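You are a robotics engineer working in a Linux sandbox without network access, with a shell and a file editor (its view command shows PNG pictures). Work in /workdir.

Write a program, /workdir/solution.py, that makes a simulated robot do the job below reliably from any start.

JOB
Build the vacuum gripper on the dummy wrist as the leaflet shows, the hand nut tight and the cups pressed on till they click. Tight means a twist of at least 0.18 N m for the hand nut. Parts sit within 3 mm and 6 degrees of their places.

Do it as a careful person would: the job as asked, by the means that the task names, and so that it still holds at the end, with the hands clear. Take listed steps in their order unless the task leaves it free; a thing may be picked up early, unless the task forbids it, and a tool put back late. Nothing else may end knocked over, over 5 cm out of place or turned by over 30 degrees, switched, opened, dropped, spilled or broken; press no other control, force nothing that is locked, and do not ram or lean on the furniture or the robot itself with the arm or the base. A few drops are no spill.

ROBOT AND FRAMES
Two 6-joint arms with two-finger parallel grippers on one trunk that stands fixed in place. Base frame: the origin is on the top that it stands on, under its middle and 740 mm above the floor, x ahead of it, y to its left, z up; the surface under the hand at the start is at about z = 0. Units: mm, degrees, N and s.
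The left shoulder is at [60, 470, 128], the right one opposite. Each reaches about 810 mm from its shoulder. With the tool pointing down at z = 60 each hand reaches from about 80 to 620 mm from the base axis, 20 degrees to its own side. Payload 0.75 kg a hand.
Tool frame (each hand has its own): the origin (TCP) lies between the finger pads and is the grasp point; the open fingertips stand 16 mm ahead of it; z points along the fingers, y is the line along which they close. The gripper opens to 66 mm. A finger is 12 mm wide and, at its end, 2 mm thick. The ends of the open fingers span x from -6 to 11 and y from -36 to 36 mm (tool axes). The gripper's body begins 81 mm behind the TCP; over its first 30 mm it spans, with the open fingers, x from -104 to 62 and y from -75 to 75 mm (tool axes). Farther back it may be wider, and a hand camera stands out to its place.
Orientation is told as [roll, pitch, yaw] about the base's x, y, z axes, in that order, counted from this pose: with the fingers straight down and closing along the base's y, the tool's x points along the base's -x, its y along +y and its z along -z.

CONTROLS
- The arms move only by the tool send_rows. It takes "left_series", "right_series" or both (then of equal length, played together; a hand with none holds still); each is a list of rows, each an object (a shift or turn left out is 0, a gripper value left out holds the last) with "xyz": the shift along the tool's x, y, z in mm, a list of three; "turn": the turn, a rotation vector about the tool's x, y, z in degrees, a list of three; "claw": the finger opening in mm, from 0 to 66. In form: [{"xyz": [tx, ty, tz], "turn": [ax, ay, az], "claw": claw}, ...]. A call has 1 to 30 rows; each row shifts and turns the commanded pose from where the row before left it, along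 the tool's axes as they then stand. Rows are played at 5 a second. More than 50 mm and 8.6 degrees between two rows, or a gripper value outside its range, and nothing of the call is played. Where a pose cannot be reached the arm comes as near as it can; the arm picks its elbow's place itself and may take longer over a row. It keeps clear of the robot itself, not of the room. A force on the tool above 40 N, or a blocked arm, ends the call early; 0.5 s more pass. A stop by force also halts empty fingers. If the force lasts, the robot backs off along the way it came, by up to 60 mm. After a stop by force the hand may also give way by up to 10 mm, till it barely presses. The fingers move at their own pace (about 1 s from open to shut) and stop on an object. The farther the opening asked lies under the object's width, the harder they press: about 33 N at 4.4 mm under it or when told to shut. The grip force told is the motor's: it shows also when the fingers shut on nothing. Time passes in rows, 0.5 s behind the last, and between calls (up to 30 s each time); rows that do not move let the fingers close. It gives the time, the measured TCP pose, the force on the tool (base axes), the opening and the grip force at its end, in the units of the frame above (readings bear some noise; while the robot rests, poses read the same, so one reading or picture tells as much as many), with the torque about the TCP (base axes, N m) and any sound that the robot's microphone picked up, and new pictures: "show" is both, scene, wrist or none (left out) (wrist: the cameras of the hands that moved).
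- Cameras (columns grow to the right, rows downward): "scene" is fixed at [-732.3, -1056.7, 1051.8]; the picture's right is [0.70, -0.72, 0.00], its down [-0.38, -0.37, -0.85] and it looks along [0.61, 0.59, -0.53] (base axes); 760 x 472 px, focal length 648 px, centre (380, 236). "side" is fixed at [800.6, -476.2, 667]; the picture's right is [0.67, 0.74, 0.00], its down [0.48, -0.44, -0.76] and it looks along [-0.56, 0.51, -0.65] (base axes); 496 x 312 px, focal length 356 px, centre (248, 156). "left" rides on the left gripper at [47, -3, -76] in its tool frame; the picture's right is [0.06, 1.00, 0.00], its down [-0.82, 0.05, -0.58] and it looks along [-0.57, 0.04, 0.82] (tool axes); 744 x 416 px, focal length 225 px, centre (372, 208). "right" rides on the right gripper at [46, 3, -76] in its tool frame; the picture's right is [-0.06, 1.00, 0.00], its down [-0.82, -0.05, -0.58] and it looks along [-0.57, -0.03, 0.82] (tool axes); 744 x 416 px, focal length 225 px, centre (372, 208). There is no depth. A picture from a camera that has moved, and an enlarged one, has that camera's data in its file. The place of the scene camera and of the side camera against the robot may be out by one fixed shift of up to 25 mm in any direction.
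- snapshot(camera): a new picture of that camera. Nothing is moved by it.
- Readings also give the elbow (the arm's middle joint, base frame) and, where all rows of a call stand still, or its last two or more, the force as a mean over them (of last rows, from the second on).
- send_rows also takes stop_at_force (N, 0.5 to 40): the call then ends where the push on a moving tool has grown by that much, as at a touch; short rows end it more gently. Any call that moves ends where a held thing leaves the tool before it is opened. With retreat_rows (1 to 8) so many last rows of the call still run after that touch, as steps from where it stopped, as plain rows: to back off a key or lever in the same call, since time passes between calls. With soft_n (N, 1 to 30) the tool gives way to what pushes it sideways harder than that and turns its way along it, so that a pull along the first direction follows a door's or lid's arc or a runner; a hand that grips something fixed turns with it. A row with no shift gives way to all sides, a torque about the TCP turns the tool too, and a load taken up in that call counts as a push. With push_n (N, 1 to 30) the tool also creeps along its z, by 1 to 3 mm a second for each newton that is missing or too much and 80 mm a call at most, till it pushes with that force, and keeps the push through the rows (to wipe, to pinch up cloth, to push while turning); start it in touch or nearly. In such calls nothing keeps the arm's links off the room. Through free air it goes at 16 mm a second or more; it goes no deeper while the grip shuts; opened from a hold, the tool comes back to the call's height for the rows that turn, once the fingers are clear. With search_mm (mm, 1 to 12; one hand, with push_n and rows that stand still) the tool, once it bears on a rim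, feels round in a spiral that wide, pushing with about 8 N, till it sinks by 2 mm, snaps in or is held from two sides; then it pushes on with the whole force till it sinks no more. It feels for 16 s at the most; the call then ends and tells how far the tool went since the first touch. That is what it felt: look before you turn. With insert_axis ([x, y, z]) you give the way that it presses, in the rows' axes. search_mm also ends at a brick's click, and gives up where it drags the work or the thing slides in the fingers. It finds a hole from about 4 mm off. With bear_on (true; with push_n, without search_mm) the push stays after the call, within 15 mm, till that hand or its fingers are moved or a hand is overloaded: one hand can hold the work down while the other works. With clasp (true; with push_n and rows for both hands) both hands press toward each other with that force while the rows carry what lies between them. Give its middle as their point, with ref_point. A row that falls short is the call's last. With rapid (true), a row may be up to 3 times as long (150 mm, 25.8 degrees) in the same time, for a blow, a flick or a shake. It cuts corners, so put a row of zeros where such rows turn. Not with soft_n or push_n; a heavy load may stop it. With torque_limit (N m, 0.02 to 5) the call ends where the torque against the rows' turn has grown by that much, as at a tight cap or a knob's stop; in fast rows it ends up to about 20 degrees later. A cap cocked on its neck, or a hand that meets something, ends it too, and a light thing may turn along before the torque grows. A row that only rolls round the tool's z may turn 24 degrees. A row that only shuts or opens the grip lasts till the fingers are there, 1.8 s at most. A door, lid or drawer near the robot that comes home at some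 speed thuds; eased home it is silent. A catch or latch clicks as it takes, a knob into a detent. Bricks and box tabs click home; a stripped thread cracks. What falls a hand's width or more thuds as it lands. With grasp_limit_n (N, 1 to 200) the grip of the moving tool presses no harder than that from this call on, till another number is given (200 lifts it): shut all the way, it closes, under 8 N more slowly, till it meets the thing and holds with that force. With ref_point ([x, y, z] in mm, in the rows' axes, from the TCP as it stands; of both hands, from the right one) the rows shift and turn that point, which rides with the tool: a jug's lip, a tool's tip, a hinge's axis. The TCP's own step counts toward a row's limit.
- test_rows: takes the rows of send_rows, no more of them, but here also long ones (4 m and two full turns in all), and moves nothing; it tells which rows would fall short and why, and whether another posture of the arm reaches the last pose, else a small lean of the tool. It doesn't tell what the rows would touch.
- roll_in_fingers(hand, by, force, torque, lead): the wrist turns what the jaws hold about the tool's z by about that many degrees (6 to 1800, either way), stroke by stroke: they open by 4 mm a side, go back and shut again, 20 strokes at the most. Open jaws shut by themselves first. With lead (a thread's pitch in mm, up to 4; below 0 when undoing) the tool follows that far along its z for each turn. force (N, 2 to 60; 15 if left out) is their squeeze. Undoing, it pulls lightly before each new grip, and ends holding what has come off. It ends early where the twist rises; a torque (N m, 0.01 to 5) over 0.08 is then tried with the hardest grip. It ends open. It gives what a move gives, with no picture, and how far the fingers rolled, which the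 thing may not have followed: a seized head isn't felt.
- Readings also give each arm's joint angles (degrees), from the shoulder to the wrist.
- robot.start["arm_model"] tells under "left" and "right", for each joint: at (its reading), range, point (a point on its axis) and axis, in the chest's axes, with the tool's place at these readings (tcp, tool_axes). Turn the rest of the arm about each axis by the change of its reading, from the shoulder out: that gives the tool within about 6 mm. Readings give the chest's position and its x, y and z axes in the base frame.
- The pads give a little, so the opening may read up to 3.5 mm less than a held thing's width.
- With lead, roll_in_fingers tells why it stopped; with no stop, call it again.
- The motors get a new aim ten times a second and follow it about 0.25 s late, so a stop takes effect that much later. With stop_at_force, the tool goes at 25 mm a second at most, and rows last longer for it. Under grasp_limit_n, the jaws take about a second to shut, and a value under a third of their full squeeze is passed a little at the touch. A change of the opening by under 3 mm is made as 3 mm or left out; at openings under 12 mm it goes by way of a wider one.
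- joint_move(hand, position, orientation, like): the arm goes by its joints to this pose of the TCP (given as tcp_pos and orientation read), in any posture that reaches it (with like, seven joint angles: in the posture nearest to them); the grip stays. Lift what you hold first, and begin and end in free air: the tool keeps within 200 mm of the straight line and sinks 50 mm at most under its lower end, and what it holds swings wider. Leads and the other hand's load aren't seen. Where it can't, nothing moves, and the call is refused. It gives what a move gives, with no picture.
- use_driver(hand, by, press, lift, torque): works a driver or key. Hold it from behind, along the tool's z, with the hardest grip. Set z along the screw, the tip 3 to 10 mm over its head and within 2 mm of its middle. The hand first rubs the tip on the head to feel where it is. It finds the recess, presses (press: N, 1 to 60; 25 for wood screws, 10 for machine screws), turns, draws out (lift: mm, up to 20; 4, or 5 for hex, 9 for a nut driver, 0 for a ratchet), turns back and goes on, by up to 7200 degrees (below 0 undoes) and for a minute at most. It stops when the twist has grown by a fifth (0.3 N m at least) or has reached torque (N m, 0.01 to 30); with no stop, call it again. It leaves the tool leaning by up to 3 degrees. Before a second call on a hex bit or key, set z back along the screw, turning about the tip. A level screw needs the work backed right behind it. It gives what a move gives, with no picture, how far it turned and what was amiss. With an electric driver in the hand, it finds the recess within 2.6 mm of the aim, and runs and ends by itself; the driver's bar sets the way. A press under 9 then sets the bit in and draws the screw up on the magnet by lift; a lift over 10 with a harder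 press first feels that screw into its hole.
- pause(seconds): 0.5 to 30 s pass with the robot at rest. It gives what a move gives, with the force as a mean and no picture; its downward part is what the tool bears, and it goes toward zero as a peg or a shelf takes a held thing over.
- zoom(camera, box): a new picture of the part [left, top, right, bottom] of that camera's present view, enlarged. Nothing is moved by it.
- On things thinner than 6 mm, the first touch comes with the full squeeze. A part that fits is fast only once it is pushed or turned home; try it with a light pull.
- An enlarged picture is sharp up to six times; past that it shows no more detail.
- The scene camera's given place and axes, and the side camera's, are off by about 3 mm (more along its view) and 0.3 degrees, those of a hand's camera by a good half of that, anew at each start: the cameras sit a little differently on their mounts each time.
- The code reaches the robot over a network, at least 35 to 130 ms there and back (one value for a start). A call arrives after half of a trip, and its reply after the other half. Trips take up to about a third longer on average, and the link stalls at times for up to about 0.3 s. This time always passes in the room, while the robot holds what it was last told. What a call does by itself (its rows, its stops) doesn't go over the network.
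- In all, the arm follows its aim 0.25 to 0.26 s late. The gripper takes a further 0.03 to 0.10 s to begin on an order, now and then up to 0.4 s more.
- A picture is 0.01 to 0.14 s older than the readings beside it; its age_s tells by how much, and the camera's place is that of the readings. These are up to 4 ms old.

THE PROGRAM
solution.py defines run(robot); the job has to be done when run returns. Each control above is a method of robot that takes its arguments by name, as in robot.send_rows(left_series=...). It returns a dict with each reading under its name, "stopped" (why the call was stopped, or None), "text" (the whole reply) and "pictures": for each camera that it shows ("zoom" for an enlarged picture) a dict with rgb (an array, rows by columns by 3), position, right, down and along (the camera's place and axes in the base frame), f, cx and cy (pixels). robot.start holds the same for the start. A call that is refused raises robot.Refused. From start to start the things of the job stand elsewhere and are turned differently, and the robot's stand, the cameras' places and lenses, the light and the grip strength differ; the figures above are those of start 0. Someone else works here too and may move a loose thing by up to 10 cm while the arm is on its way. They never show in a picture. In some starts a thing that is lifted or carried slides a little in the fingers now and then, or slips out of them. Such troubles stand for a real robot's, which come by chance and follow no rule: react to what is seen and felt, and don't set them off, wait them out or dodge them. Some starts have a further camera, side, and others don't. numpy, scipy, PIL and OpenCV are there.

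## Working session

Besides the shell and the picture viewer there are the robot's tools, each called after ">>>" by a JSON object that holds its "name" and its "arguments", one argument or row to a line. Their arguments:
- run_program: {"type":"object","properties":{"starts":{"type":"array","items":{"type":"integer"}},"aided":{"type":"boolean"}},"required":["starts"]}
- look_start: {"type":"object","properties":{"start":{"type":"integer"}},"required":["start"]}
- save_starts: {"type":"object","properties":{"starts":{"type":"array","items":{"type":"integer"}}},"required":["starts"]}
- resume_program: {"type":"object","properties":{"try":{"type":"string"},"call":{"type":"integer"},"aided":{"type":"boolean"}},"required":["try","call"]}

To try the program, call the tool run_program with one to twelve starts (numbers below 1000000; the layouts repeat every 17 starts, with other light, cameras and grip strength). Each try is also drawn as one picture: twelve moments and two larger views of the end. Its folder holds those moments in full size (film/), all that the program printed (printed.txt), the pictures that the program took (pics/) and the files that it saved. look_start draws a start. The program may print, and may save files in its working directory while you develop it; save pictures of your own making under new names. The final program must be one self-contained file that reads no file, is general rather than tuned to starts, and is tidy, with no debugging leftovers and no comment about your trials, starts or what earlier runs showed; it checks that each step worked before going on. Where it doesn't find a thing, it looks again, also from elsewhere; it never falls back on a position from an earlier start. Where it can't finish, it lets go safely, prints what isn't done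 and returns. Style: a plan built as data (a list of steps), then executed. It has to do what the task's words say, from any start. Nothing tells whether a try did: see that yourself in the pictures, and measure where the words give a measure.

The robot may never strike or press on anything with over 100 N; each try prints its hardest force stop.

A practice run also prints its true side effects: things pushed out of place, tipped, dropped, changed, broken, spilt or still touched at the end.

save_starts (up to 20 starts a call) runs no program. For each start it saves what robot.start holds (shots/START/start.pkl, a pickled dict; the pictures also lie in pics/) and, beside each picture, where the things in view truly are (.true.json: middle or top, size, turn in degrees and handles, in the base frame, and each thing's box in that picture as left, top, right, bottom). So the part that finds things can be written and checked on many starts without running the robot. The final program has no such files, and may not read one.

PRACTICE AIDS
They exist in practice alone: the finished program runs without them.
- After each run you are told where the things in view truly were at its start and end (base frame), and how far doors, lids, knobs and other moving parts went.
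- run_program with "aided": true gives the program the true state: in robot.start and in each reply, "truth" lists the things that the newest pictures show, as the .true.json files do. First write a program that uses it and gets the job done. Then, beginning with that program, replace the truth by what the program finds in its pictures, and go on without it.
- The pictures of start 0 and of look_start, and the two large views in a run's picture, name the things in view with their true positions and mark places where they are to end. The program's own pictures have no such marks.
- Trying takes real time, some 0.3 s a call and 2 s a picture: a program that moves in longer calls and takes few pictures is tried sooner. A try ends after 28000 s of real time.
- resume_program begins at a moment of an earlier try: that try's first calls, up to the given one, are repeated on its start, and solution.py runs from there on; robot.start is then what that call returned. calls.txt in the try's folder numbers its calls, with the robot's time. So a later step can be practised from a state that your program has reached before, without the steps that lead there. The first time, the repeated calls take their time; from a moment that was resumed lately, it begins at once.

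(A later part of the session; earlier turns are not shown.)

```bash
cd /workdir; cat dev/p4_arm.py dev/p5_eyes.py
```

```text
# ---------------------------------------------------------------- where the hands truly are

class Reckoning:
    """A Kalman filter for what the readings miss, with the dummy wrist as its landmark.

    For each arm: lasting joint offsets, offsets that go with the posture, and the camera's shift on its mount.
    """

    LASTING = (1.5, 1.5, 1.5, 4.0, 3.0, 3.0)
    PASSING = (0.15, 0.25, 0.25, 0.3, 0.3, 0.2)
    FIRST = {"left": 0, "right": 15}

    def __init__(self):
        self.x = np.zeros(33)
        self.P = np.diag(np.square(2 * (self.LASTING + self.PASSING + (1.2, 1.2, 1.2)) + (100.0, 100.0, 30.0)))
        self.last = {}

    def offsets(self, side, x=None):
        own = (self.x if x is None else x)[self.FIRST[side]:]
        return own[:6] + own[6:12]

    def mount_shift(self, side, x=None):
        return shift(*(self.x if x is None else x)[self.FIRST[side] + 12:][:3])

    def camera(self, arm, q, x=None):
        return forward(arm.side, q + self.offsets(arm.side, x)) @ self.mount_shift(arm.side, x) @ arm.mount

    def wrist(self, x=None):
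        return standing(*(self.x if x is None else x)[30:])

    def observe(self, arm, view, shape, fit, level=None):
        """Learn from the fitted wrist, or from a part that stands upright at that level; False if it cannot be."""
        passing = np.arange(6, 12) + self.FIRST[arm.side]
        travel = np.linalg.norm((view.q - self.last.get(arm.side, view.q)) * (1, 1, 1, 1, 1, 0.3))
        fade, noise = np.ones(33), np.zeros(33)
        fade[passing] = math.exp(-0.01 - travel / 80)
        noise[passing] = (1 - fade[passing] ** 2) * np.square(self.PASSING)
        noise[30:] = 0.01
        start, P = self.x * fade, self.P * np.outer(fade, fade) + np.diag(noise)

        middle = shift(z=shape.middle)
        seen = inv(view.T) @ fit.X @ middle
        upright = standing(fit.X[0, 3], fit.X[1, 3], yaw_of(fit.X), level or 0.0)
        rows = np.arange(6) if level is None else np.arange(2, 5)

        def misfit(x):
            expected = self.wrist(x) if level is None else upright
            return twist(inv(expected @ middle) @ self.camera(arm, view.q, x) @ seen)[rows]

        sight = np.r_[0.003 * inv(seen)[:3, 3], 0, 0, 0]
        R = (3 * fit.covariance + np.outer(sight, sight) + np.diag([0.01] * 3 + [0.01] * 3))[np.ix_(rows, rows)]
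        for P in (P, 8 * P) if level is None and fit.score > 0.78 else (P,):
            x = start
            for _ in range(3):
                H = slopes(misfit, x)
                surprise = H @ (x - start) - misfit(x)
                spread = np.linalg.inv(H @ P @ H.T + R)
                x = start + P @ H.T @ spread @ surprise
            self.chi = surprise @ spread @ surprise
            if self.chi < 80:
                break
        else:
            return False
        self.x, self.P, self.last[arm.side] = x, P - P @ H.T @ spread @ H @ P, view.q
        view.T = self.camera(arm, view.q)
        fit.X = view.T @ seen @ inv(middle)
        return True


# ---------------------------------------------------------------- moving an arm

STIFFNESS = np.array([0.75, 4.6, 4.0, 0.18, 0.65, 0.18])  # of the joints, N m per degree
# how far a reading stays off the command while its joint turns forward, and backward
LAG = np.array([[-0.12, 0.25, 0.1, -0.15, 0.0, -0.05], [0.18, 1.6, 0.95, 0.15, 0.45, 0.2]])


class Trouble(Exception):
    """A step did not go as planned."""


def raised(side, T, height):
    """The pose lifted by that height, the fingers leaning outward as far as the arm's reach asks for; or None."""
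    axis = unit(np.cross(T[:3, 3] - SHOULDER[side], UP))
    for lean in range(0, 46, 3):
        lifted = pose(rotation(axis * lean) @ T[:3, :3], T[:3, 3] + height * UP)
        q = inverse(side, lifted)
        if q is not None and q[2] > JOINT_RANGE[2, 0] + 4 and q[4] < JOINT_RANGE[4, 1]:
            return lifted
    return None


class Arm:
    """One arm: keeps track of its command and makes up for the friction of its joints."""

    def __init__(self, robot, side, reckoning):
        self.robot, self.side, self.reckoning = robot, side, reckoning
        self.sag = np.zeros(6)
        self.held, self.in_hand, self.heard = None, None, ""
        self.take(robot.start)
        self.aim = self.at_rest()
        view = View(robot.start["pictures"][side])
        self.mount = inv(forward(side, self.q)) @ view.T
        self.focal, self.centre, self.size = view.f, view.centre, np.array([view.w, view.h], float)

    def take(self, reply):
        self.reply, side = reply, self.side
        rot = Rotation.from_euler("xyz", reply[side + "_orientation"], degrees=True).as_matrix()
        self.q = inverse(side, pose(rot @ TOOL_DOWN, reply[side + "_tcp_pos"]))
        self.gap = reply[side + "_finger_gap"]
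        self.squeezing = reply[side + "_finger_force"] > 5
        self.force = np.array(reply[side + "_contact_force"])
        self.heard += "".join(line for line in reply.get("text", "").splitlines() if line.startswith("heard"))
        return reply

    @property
    def T(self):
        return forward(self.side, self.q + self.reckoning.offsets(self.side))

    @property
    def lens_pose(self):
        """The camera in the tool frame."""
        return self.reckoning.mount_shift(self.side) @ self.mount

    def hand(self):
        """The fingers as something that hides things from the camera."""
        return hand_shape(round(self.gap)), self.T

    def reading_for(self, T):
        q = None if T is None else inverse(self.side, T)
        if q is None:
            raise Trouble("a pose is out of reach")
        return q - self.reckoning.offsets(self.side)

    def lags(self, q):
        """The forward and backward lag in this posture: the shoulder's grows with the reach."""
        reach = np.linalg.norm((links(self.side, q)[1] - SHOULDER[self.side])[:2])
        return LAG + self.sag + np.outer((0.0017, 0.0043), np.eye(6)[1]) * (reach - 400)

    def at_rest(self):
        """The command under which the arm stays where it is."""
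        return self.q - self.lags(self.q).mean(0)

    def rows(self, aims, pace):
        rows, q = [], self.aim
        for aim in aims:
            n = max(1, math.ceil(np.abs(aim - q).max() / (7.0 * pace)))
            while True:
                poses = [forward(self.side, q + (aim - q) * k / n) for k in range(n + 1)]
                steps = [twist(inv(a) @ b) for a, b in zip(poses, poses[1:])]
                if all(np.linalg.norm(s[:3]) < 45 * pace and np.linalg.norm(s[3:]) < 8.2 * pace for s in steps):
                    break
                n += 1
            rows += [{"xyz": s[:3].tolist(), "turn": s[3:].tolist()} for s in steps]
            q = aim
        return rows

    def send(self, rows, **options):
        return self.take(self.robot.send_rows(**{self.side + "_series": rows}, **options))

    def command(self, aims, pace=1.0, **options):
        """Play these joint commands one after the other."""
        rows = self.rows(aims, pace)
        self.aim = aims[-1]
        for k in range(0, len(rows), 30):
            if self.send(rows[k:k + 30], **options)["stopped"]:
                why = self.reply["stopped"]
                self.rest()
                raise Trouble("the move was stopped: %s" % why)

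    def follow(self, readings, pace=1.0, free=True, **options):
        """Take the joints through these readings, leading each by its friction."""
        aims, q, lag, way = [], self.q, self.q - self.aim, np.zeros(6)
        for goal in readings:
            moving = np.abs(goal - q) > 0.02
            way = np.where(moving, np.sign(goal - q), way)
            forward_lag, backward_lag = self.lags(goal)
            ahead = np.where(way > 0, forward_lag, np.where(way < 0, backward_lag, lag))
            if np.abs(ahead - lag).max() > 0.3:
                aims.append(q - (0.8 * ahead + 0.2 * lag))
            q, lag = np.where(moving, goal, q), ahead
            aims.append(q - lag)
        before = self.q
        self.command(aims, pace, **options)
        if np.abs(self.q - q).max() > 3.5:
            self.rest()
            raise Trouble("the arm fell short of a pose")
        if free:
            self.sag += 0.35 * np.where((self.q - before) * way > 0.04, np.clip(self.q - q, -1.5, 1.5), 0)

    def line(self, goal, step=12.0, start=None):
        """Readings along the straight line to a pose."""
        start = self.T if start is None else start
        distance, angle = apart(start, goal)
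        n = max(1, math.ceil(max(distance, 5 * angle) / step))
        return [self.reading_for(blend(start, goal, k / n)) for k in range(1, n + 1)]

    def slide(self, goal, step=12.0, **options):
        self.follow(self.line(goal, step), **options)

    def over(self, goal):
        return self.T[2, 3] - goal[2, 3]

    def miss(self, q, goal, frame):
        """How far frame, which rides on the tool, is at these readings from where goal puts it."""
        there, here = goal @ frame, forward(self.side, q + self.reckoning.offsets(self.side)) @ frame
        return np.r_[(here - there)[:3, 3], rotvec(here[:3, :3] @ there[:3, :3].T)]

    def sink(self, goal, heights, free=True):
        """Come down to each of these heights over a pose.

        The shoulder, which sticks most, never turns back: elbow and wrist make up for it.
        """
        tip = self.in_hand if self.held else shift(z=FINGERTIP)
        J = slopes(lambda q: self.miss(q, goal, tip) / (1, 1, 0.5, 0.7, 0.7, 0.7), self.q)
        together = np.eye(6)[1]
        together[[2, 4]] = np.linalg.lstsq(J[:, [2, 4]], -J[:, 1], rcond=None)[0]
        for height in heights:
            there = shift(z=min(height, self.over(goal) - 1.0)) @ goal
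            readings = np.array(self.line(there, 5.0))
            way = np.sign(readings[-1, 1] - self.reading_for(shift(z=1) @ there)[1])
            shoulder = self.q[1] + way * np.maximum(way * (readings[:, 1] - self.q[1]), 0.03)
            self.follow(readings + np.outer(shoulder - readings[:, 1], together), free=free)

    def lower(self, goal, careful=0.0):
        """Step down to a pose till something bears the load; the steps are short above the height careful."""
        short = 0
        while short < 2 and self.over(goal) > -3:
            before = self.over(goal)
            step = 8.0 if short or 12 < before < careful else 4.0
            self.sink(goal, [before - step], free=False)
            short = short + 1 if before - self.over(goal) < 1.5 else 0

    def bear(self, T, frame, force):
        """Stay at a pose and press straight down at frame: each joint is led by as much as it will give way."""
        q = self.reading_for(T)
        levers = np.degrees(slopes(lambda q: (forward(self.side, q) @ frame)[2:3, 3], q)[0]) / 1000
        give = -levers * force / STIFFNESS
        forward_lag, backward_lag = self.lags(q)
        aim = q + give - (backward_lag + (forward_lag - backward_lag) * np.clip(0.5 + 2 * give, 0, 1))
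        self.command([aim, aim, aim], 0.12)

    def ease(self):
        self.command([self.at_rest()], 0.3)

    def settle(self, goal, frame, within, tries=3):
        """Nudge wrist and waist till frame, which rides on the tool, is over where goal puts it."""
        def miss(q):
            return np.delete(self.miss(q, goal, frame), 2) / within

        for _ in range(tries):
            off = miss(self.q)
            if np.abs(off).max() < 1:
                return
            J = slopes(miss, self.q)
            for joints in ([3, 4, 5], [0, 3, 4, 5]):
                change = np.zeros(6)
                change[joints] = np.linalg.lstsq(J[:, joints], -off, rcond=None)[0]
                if np.abs(off + J @ change).max() < 0.7:
                    break
            self.follow([self.q + change / 2, self.q + change])

    def rise(self, height):
        """Straight up, out of whatever the hand or its load is touching."""
        clear = shift(z=min(height, 12)) @ self.T
        top = raised(self.side, self.T, height)
        self.follow(self.line(clear, 4.0) + (self.line(top, 8.0, clear) if top is not None else []), free=False)

    def press(self, force, rows, **options):
        """A call in which the tool presses straight down; afterwards it rests where it has got to."""
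        self.send(rows, push_n=force, insert_axis=(self.T[:3, :3].T @ -UP).tolist(), **options)
        self.rest()

    def rest(self):
        """Give the arm a known command under which it stays where it is."""
        self.aim = self.at_rest()
        T = forward(self.side, self.aim)
        angles = Rotation.from_matrix(T[:3, :3] @ TOOL_DOWN).as_euler("xyz", degrees=True)
        self.take(self.robot.joint_move(hand=self.side, position=T[:3, 3].tolist(), orientation=angles.tolist(),
                                        like=list(self.reply[self.side + "_joint angles"])))

    def roll(self, to, step=24.0, **options):
        """Turn the last joint to that angle; whether it was stopped on the way."""
        by = to - self.aim[5]
        n = max(1, math.ceil(abs(by) / step))
        self.aim = np.r_[self.aim[:5], to]
        stopped = self.send([{"turn": [0, 0, by / n]}] * n, **options)["stopped"]
        if stopped:
            self.rest()
        return bool(stopped)

    def twisting(self):
        """The torque with which the hand turns clockwise, as seen from behind it."""
        return -float(np.dot(self.reply[self.side + "_ft_torque"], self.T[:3, 2]))

    def claw(self, gap):
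        self.send([{"claw": float(gap)}])

    def look(self, points=None, margin=8.0):
        """A picture, enlarged on these points (base frame) if any are given."""
        low, high = np.zeros(2), self.size
        if points is not None:
            near = apply(inv(self.T @ self.lens_pose), points)
            near = near[near[:, 2] > 20]
            if len(near):
                pixels = self.centre + self.focal * near[:, :2] / near[:, 2:]
                rim = margin * self.focal / np.median(near[:, 2])
                low, high = np.clip(pixels.min(0) - rim, 0, self.size), np.clip(pixels.max(0) + rim, 0, self.size)
        size = self.size * max(((high - low) / self.size).max(), 1 / 6)
        if size[0] > 0.85 * self.size[0]:
            picture = self.robot.snapshot(camera=self.side)["pictures"][self.side]
        else:
            corner = np.clip((low + high - size) / 2, 0, self.size - size)
            picture = self.robot.zoom(camera=self.side, box=[*corner.tolist(), *(corner + size).tolist()])
            picture = picture["pictures"]["zoom"]
        view = View(picture)
        view.q = self.q = inverse(self.side, view.T @ inv(self.mount))
        view.T = self.reckoning.camera(self, view.q)
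        return view


# ---------------------------------------------------------------- finding things

# hue (degrees) and strength of each colour, counted from the table's own, and how much of a part shows it
COLOURS = {"green": (135, 190, 0.4, 9, 0.88), "brass": (67, 92, 0.5, 9, 0.5), "orange": (25, 64, 0.55, 9, 0.72),
           "red": (-20, 16, 0.4, 9, 0.85), "blue": (-150, -108, 0.42, 9, 0.72), "grey": (-150, -60, 0.08, 0.4, 0)}
GOOD_FIT = 0.6


def chroma(view):
    logs = np.log(view.smooth + 12)
    return logs[..., :2] - logs[..., 1:]


def on_level(view, pixels, z):
    """Where the lines of sight through these pixels come down to that height."""
    rays = view.rays(pixels) @ view.T[:3, :3].T
    return view.T[:3, 3] + rays * ((z - view.T[2, 3]) / np.minimum(rays[..., 2:], -1e-3))


def in_work_area(points):
    return (np.abs(points[..., 0] - 280) < 380) & (np.abs(points[..., 1]) < 640)


def hidden(view, points, others, grow=1.0):
    hit = np.zeros(len(points), bool)
    for shape, X in others:
        hit |= shape.hides(apply(inv(X), points), apply(inv(X), view.T[:3, 3]), grow)
    return hit


def open_ground(view, others, stride=4):
    """A coarse mask of the pixels that look at the work area."""
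    grid = np.stack(np.meshgrid(np.arange(0, view.w, stride), np.arange(0, view.h, stride)), -1) + (stride - 1) / 2
    points = on_level(view, grid.reshape(-1, 2), 0.0)
    free = (in_work_area(points) & ~hidden(view, points, others)).reshape(grid.shape[:2])
    return np.repeat(np.repeat(free, stride, 0), stride, 1)[:view.h, :view.w]


def table_tint(view, others):
    return np.median(chroma(view)[open_ground(view, others)], axis=0)


def colour_mask(view, tint, colour):
    a, b = np.moveaxis(chroma(view) - tint, 2, 0)
    low, high, weak, strong, _ = COLOURS[colour]
    strength = np.hypot(a, b)
    hue = wrap(np.degrees(np.arctan2(b, a)) - (low + high) / 2)
    return (np.abs(hue) < (high - low) / 2) & (strength > weak) & (strength < strong)


def colour_match(view, mask, shape, X, hand):
    """How well a fitted shape and the coloured patch at its place cover each other, from 0 to 1."""
    rim = view.project(apply(inv(view.T) @ X, shape.outline(apply(inv(X), view.T[:3, 3]), 4.0)[0]))
    margin = 0.12 * np.ptp(rim, axis=0)
    ticks = np.linspace(rim.min(0) - margin, rim.max(0) + margin, 50)
    pixels = np.stack(np.meshgrid(*ticks.T), -1).reshape(-1, 2)
    pixels = pixels[view.inside(pixels, 0)].astype(int)
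    far = apply(view.T, 2000 * view.rays(pixels))
    free = ~hidden(view, far, [hand])
    covered, coloured = hidden(view, far[free], [(shape, X)], 0.0), mask[pixels[free, 1], pixels[free, 0]]
    return (covered & coloured).sum() / max((covered | coloured).sum(), 1)


def blobs(view, tint, kind, ground):
    """Patches of a kind's colour and about its size: their pixels, and whether they are seen whole."""
    mask = (colour_mask(view, tint, kind.colour) & ground).astype(np.uint8)
    if kind.colour == "grey":
        mask = cv2.morphologyEx(mask, cv2.MORPH_OPEN, np.ones((4, 4), np.uint8))
    count, labels = cv2.connectedComponents(cv2.morphologyEx(mask, cv2.MORPH_CLOSE, np.ones((3, 3), np.uint8)))
    edge = cv2.erode(ground.astype(np.uint8), np.ones((5, 5), np.uint8), borderValue=0) == 0
    for label in range(1, count):
        rows, columns = np.nonzero(labels == label)
        if len(rows) < 8:
            continue
        pixels = np.c_[columns, rows]
        length = max(cv2.minAreaRect(on_level(view, pixels, 15)[:, :2].astype(np.float32))[1])
        least = 0.35 * min(kind.size) if kind.round else 0.6 * max(kind.size)
        if least < length < 1.5 * max(kind.size) + 30:
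            yield pixels, not edge[rows, columns].any()


def guesses_from(view, pixels, kind, rest):
    """Poses in that way of resting which might have given this patch."""
    points = on_level(view, pixels, min(Thing(kind, rest).middle[2], 20))
    (x, y), (a, b), angle = cv2.minAreaRect(points[:, :2].astype(np.float32))
    if kind.round:
        yaws = range(0, 360, 15) if lies(rest) else [0]
    else:
        yaws = angle + 90 * (b > a) + np.array([-4, 0, 4]) if kind.size[0] > 150 else range(0, 180, 9)
    return [standing(x, y, yaw) @ rest for yaw in yaws]
```

```bash
cd /workdir; cat dev/p1_geom.py dev/p3_parts.py
```

```text
import collections
import functools
import itertools
import math

import cv2
import numpy as np
from scipy.spatial import ConvexHull, cKDTree
from scipy.spatial.transform import Rotation

# ---------------------------------------------------------------- poses (4 x 4, mm)

UP = np.array([0.0, 0.0, 1.0])
TOOL_DOWN = np.diag([-1.0, 1.0, -1.0])


def unit(v):
    return np.asarray(v, float) / max(np.linalg.norm(v), 1e-12)


def pose(rot=None, at=(0, 0, 0)):
    T = np.eye(4)
    if rot is not None:
        T[:3, :3] = rot
    T[:3, 3] = at
    return T


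def shift(x=0.0, y=0.0, z=0.0):
    return pose(None, (x, y, z))


def rotation(vector_deg):
    return cv2.Rodrigues(np.radians(np.asarray(vector_deg, float)))[0]


def turn(x=0.0, y=0.0, z=0.0):
    return pose(rotation((x, y, z)))


def rotvec(rot):
    return Rotation.from_matrix(rot[:3, :3]).as_rotvec(degrees=True)


def inv(T):
    return pose(T[:3, :3].T, -T[:3, :3].T @ T[:3, 3])


def apply(T, points):
    return np.asarray(points, float) @ T[:3, :3].T + T[:3, 3]


def standing(x, y, yaw=0.0, z=0.0):
    return shift(x, y, z) @ turn(z=yaw)


def yaw_of(T):
    return math.degrees(math.atan2(T[1, 0], T[0, 0]))


def angle_between(a, b):
    return math.degrees(math.atan2(np.linalg.norm(np.cross(a, b)), np.dot(a, b)))


def swing(a, b):
    """The smallest rotation that takes direction a to direction b."""
    axis = np.cross(a, b)
    if np.linalg.norm(axis) < 1e-9:
        axis = np.cross(a, (1, 0, 0) if abs(unit(a)[0]) < 0.9 else (0, 1, 0))
    return rotation(unit(axis) * angle_between(a, b))


def wrap(deg, period=360.0):
    return (deg + period / 2) % period - period / 2


def blend(A, B, s):
    rot = A[:3, :3] @ rotation(s * rotvec(A[:3, :3].T @ B[:3, :3]))
    return pose(rot, (1 - s) * A[:3, 3] + s * B[:3, 3])


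def twist(T):
    """A small motion as three shifts and three turns."""
    return np.r_[T[:3, 3], rotvec(T)]


def slopes(function, x, step=0.01):
    """The derivatives of a vector function at x, a column for each input."""
    here = function(x)
    return np.array([function(x + step * e) - here for e in np.eye(len(x))]).T / step


def apart(A, B):
    """Distance (mm) and angle (degrees) between two poses."""
    return (float(np.linalg.norm(A[:3, 3] - B[:3, 3])),
            float(np.linalg.norm(rotvec(A[:3, :3].T @ B[:3, :3]))))


# ---------------------------------------------------------------- arm kinematics

SHOULDER = {"left": np.array([60.0, 470.0, 128.0]), "right": np.array([60.0, -470.0, 128.0])}
UPPER_ARM, ELBOW_BEND, FOREARM, TOOL_LENGTH = 305.85, 11.22, 300.0, 199.8
JOINT_RANGE = np.array([[-170, 170], [-100, 66], [24, 172], [-170, 170], [8, 122], [-170, 170]], float)


def rot_y(deg):
    c, s = math.cos(math.radians(deg)), math.sin(math.radians(deg))
    return np.array([[c, 0, s], [0, 1, 0], [-s, 0, c]])


def rot_z(deg):
    c, s = math.cos(math.radians(deg)), math.sin(math.radians(deg))
    return np.array([[c, -s, 0], [s, c, 0], [0, 0, 1]])


def links(side, q):
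    """Elbow, wrist centre and tool pose at the joint angles q."""
    waist = rot_z(q[0])
    elbow = SHOULDER[side] + waist @ rot_y(q[1] + ELBOW_BEND)[:, 2] * UPPER_ARM
    fore = waist @ rot_y(q[1] + q[2])
    wrist = elbow + fore[:, 2] * FOREARM
    rot = fore @ rot_z(q[3]) @ rot_y(q[4]) @ rot_z(q[5])
    return elbow, wrist, pose(rot, wrist + rot[:, 2] * TOOL_LENGTH)


def forward(side, q):
    return links(side, q)[2]


def inverse(side, T):
    """Joint angles (elbow up, wrist bent forward) for a tool pose, or None."""
    x, y, z = T[:3, 3] - T[:3, 2] * TOOL_LENGTH - SHOULDER[side]
    out = math.hypot(x, y)
    cosine = (out * out + z * z - UPPER_ARM ** 2 - FOREARM ** 2) / (2 * UPPER_ARM * FOREARM)
    if abs(cosine) >= 1:
        return None
    bend = math.acos(cosine)
    lean = math.atan2(out, z) - math.atan2(FOREARM * math.sin(bend), UPPER_ARM + FOREARM * cosine)
    q = [math.degrees(math.atan2(y, x)), math.degrees(lean) - ELBOW_BEND, math.degrees(bend) + ELBOW_BEND]
    W = (rot_z(q[0]) @ rot_y(q[1] + q[2])).T @ T[:3, :3]
    wrist = [math.atan2(W[1, 2], W[0, 2]), math.acos(min(1.0, max(-1.0, W[2, 2]))), math.atan2(W[2, 1], -W[2, 0])]
    return np.array(q + [math.degrees(a) for a in wrist])


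def posture(side, T, slack=0.0):
    """Joint angles for a tool pose, if they keep clear of the joints' ends and of a straight arm."""
    q = inverse(side, T)
    if q is None or (q < JOINT_RANGE[:, 0] + slack).any() or (q > JOINT_RANGE[:, 1] - slack).any():
        return None
    return q


# ---------------------------------------------------------------- the parts and the hand

SOCKETS = (87.0, 47.0, -47.0, -87.0)
STUD = Shape().cone(42, 98.5, 3.9, rims=(0, 0)).cone(98.5, 100, 3.9, 2.96, rims=(0, 1), limbs=False)


def wrist_shape():
    s = Shape(25, 2.5).box(109.75, 89.72, 0, 7.7, foot=False).cone(7.7, 33, 25.1, rims=(0, 0)).cone(33, 42, 31.5)
    s.add(STUD)
    for x in (-1, 1):
        s.cone(42, 67.5, 3, x=19 * x, rims=(0, 0)).cone(67.5, 69, 3, 1.95, x=19 * x, rims=(0, 1), limbs=False)
        s.ring(10.6, 4, 45.2 * x, 35.1).ring(10.6, 4, 45.2 * x, -35.1)
    return s


def drilled_bar(length, width, height, holes, step=2.5):
    s = Shape(height / 2, step).box(length, width, 0, height)
    for x, r in holes:
        for at in {x, -x}:
            s.ring(height, r, at)
    return s


def stem_shape():
    s = Shape(25, 1.0, 0.5).cone(0, 11.34, 5.91, rims=(1, 0)).ring(4.03, 5.91).ring(6.13, 5.91)
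    s.cone(11.34, 15.46, 9).cone(15.46, 41, 5, rims=(0, 0)).cone(41, 42.68, 5, 4.07, rims=(0, 1), limbs=False)
    return s.cone(42.68, 49.5, 3.49, rims=(0, 0)).cone(49.5, 51, 3.49, 2.48, rims=(0, 1), limbs=False).ring(51, 1.44)


def nut_shape():
    s = Shape(9, 1.2, 0.6).cone(0, 6.2, 7.75, rims=(1, 0)).cone(6.2, 17.6, 14)
    return s.cone(17.6, 18, 14, 4.26, rims=(0, 1), limbs=False)


def cup_shape():
    s = Shape(12, 1.2, 0.6).cone(0, 8, 7.8, rims=(1, 0)).cone(8, 13, 7.8, 13.45, rims=(0, 1))
    return s.cone(13, 18, 13.45, 8, rims=(0, 0), limbs=False).cone(18, 24, 8, 15, rims=(0, 1), limbs=False)


def leaflet_shape():
    """The leaning sheet with its printed grid; the origin is under the middle of its lower edge."""
    def at(y, up):
        return apply(shift(z=4) @ turn(y=28), (0, y, up))

    s = Shape(100, 8.0, 3.0)
    s.lines += [(at(y, 0), at(y, 297)) for y in (-210, 210)] + [(at(-210, up), at(210, up)) for up in (0, 297)]
    s.lines += [(at(y, 8), at(y, 269)) for y in (-67, 67)] + [(at(-201, up), at(201, up)) for up in (95, 182, 269)]
    s.hull([corner for y in (-212, 212) for corner in (at(y, -2) + (0.5, 0, 0), at(y, 299) + (0.5, 0, 0), (190, y, 0))])
    s.cloud = np.array([at(y, up) for y in range(-210, 211, 15) for up in range(0, 301, 15)]
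                       + [(x, y, z) for x in range(20, 191, 17) for y in (-210, 210) for z in range(0, x, 17)])
    return s


FINGERTIP = 15.5
FINGER = ((FINGERTIP, -3, 9, 2), (-5, -11, 13, 8), (-25, -19, 20, 14), (-47, -28, 28, 19), (-75, -21, 21, 19))


@functools.lru_cache(maxsize=None)
def hand_shape(gap):
    """The gripper in its tool frame: two fingers, rail, camera, bracket and wrist."""
    s = Shape(step=6.0)
    for side in (-1, 1):
        s.hull([(x, side * (gap / 2 + y), z) for z, x0, x1, thick in FINGER for x in (x0, x1) for y in (0, thick)])
    return s


BODY = (Shape(step=6.0).box(44, 152, -98, -74).box(42, 22, -96, -71, x=42).box(78, 48, -136, -92, x=-79)
        .box(76, 70, -235, -86, x=-3))
LEAFLET = leaflet_shape()
POLE = Shape(step=5.0).cone(0, 120, 48).cone(120, 450, 25, x=-15)
ARM_FOOT = Shape(step=5.0).cone(0, 12, 112).cone(12, 75, 72).cone(75, 160, 62)


class Kind:
    """A kind of thing: its looks, its ways of resting, its grip, and the heights of its first touch and its seat."""

    def __init__(self, name, shape, colour, levels=(0.0,), tilts=(), width=0.0, grip=(0, 0), pad=2.5, seat=0.0, entry=0.0):
        self.name, self.shape, self.colour = name, shape, colour
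        self.width, (self.grip_z, self.grip_depth), self.pad = width, grip, pad
        self.seat, self.lift = seat, entry - seat
        self.round, self.opening = not shape.boxes, min(width + 14, 66)
        self.size = np.ptp(shape.cloud, axis=0)
        self.rests = [shift(z=level) for level in levels]
        for tilt in tilts:
            T = turn(y=tilt) @ shift(z=-shape.middle)
            self.rests.append(shift(z=-apply(T, shape.cloud)[:, 2].min()) @ T)

    def grip(self, lean, depth):
        """The tool's pose in the part's frame: leaning by that angle, its tips that far past the gripped spot."""
        return shift(z=self.grip_z) @ turn(y=-lean) @ pose(TOOL_DOWN) @ shift(-self.pad, 0, depth - FINGERTIP)

    def deepest(self, X, slant):
        """How far past the gripped spot fingers of that slant may go without coming under the part at X."""
        height = apply(X, (0, 0, self.grip_z))[2] - apply(X, self.shape.cloud)[:, 2].min()
        return min(self.grip_depth, (height - 0.8 - 6 * math.sin(math.radians(slant))) / math.cos(math.radians(slant)))


WRIST = Kind("dummy wrist", wrist_shape(), "grey")
HOLDER = Kind("stem holder", drilled_bar(170, 40, 17, ((20, 6.5), (60, 6.5))), "grey")
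REST = Kind("strip rest", Shape(7).box(170, 16, 0, 4).box(16, 50, 0, 14, x=68).box(16, 50, 0, 14, x=-68), "wood")
ADAPTER = Kind("adapter", drilled_bar(58, 49.9, 15.8, ((0, 4.46), (19, 3.47)), 2.0), "orange",
               width=58, grip=(10, 6.5), seat=42, entry=100)
MANIFOLD = Kind("manifold", drilled_bar(200, 36, 21.9, ((0, 4.14), (19, 3.1), (47, 6.04), (87, 6.04)))
                .box(224, 12, 5, 17, edges=False), "blue", width=36, grip=(13, 9), seat=58, entry=100)
STEM = Kind("stem", stem_shape(), "brass", tilts=(99,), width=10, grip=(31, 11), seat=68.6, entry=80)
STRIP = Kind("clamp strip", drilled_bar(200, 26, 8, ((0, 4.4), (47, 5.5), (87, 5.5))), "grey", levels=(14, 0),
             width=26, grip=(5, 5), seat=84.1, entry=119.6)
NUT = Kind("hand nut", nut_shape(), "red", tilts=(90, 180), width=28, grip=(12, 4), pad=0.0, seat=92, entry=100)
CUP = Kind("cup", cup_shape(), "green", tilts=(82, 180), width=30, grip=(17, 8), seat=109.6, entry=118.6)
KINDS = (ADAPTER, MANIFOLD, STEM, STRIP, NUT, CUP, HOLDER)


def tilt_of(X):
    return angle_between(X[:3, 2], UP)


def lies(X):
    return 30 < tilt_of(X) < 150


class Thing:
    def __init__(self, kind, X):
        self.kind, self.X = kind, X

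    @property
    def middle(self):
        return apply(self.X, (0, 0, self.kind.shape.middle))

    @property
    def cloud(self):
        return apply(self.X, self.kind.shape.cloud)

    @property
    def upright(self):
        return tilt_of(self.X) < 30
```

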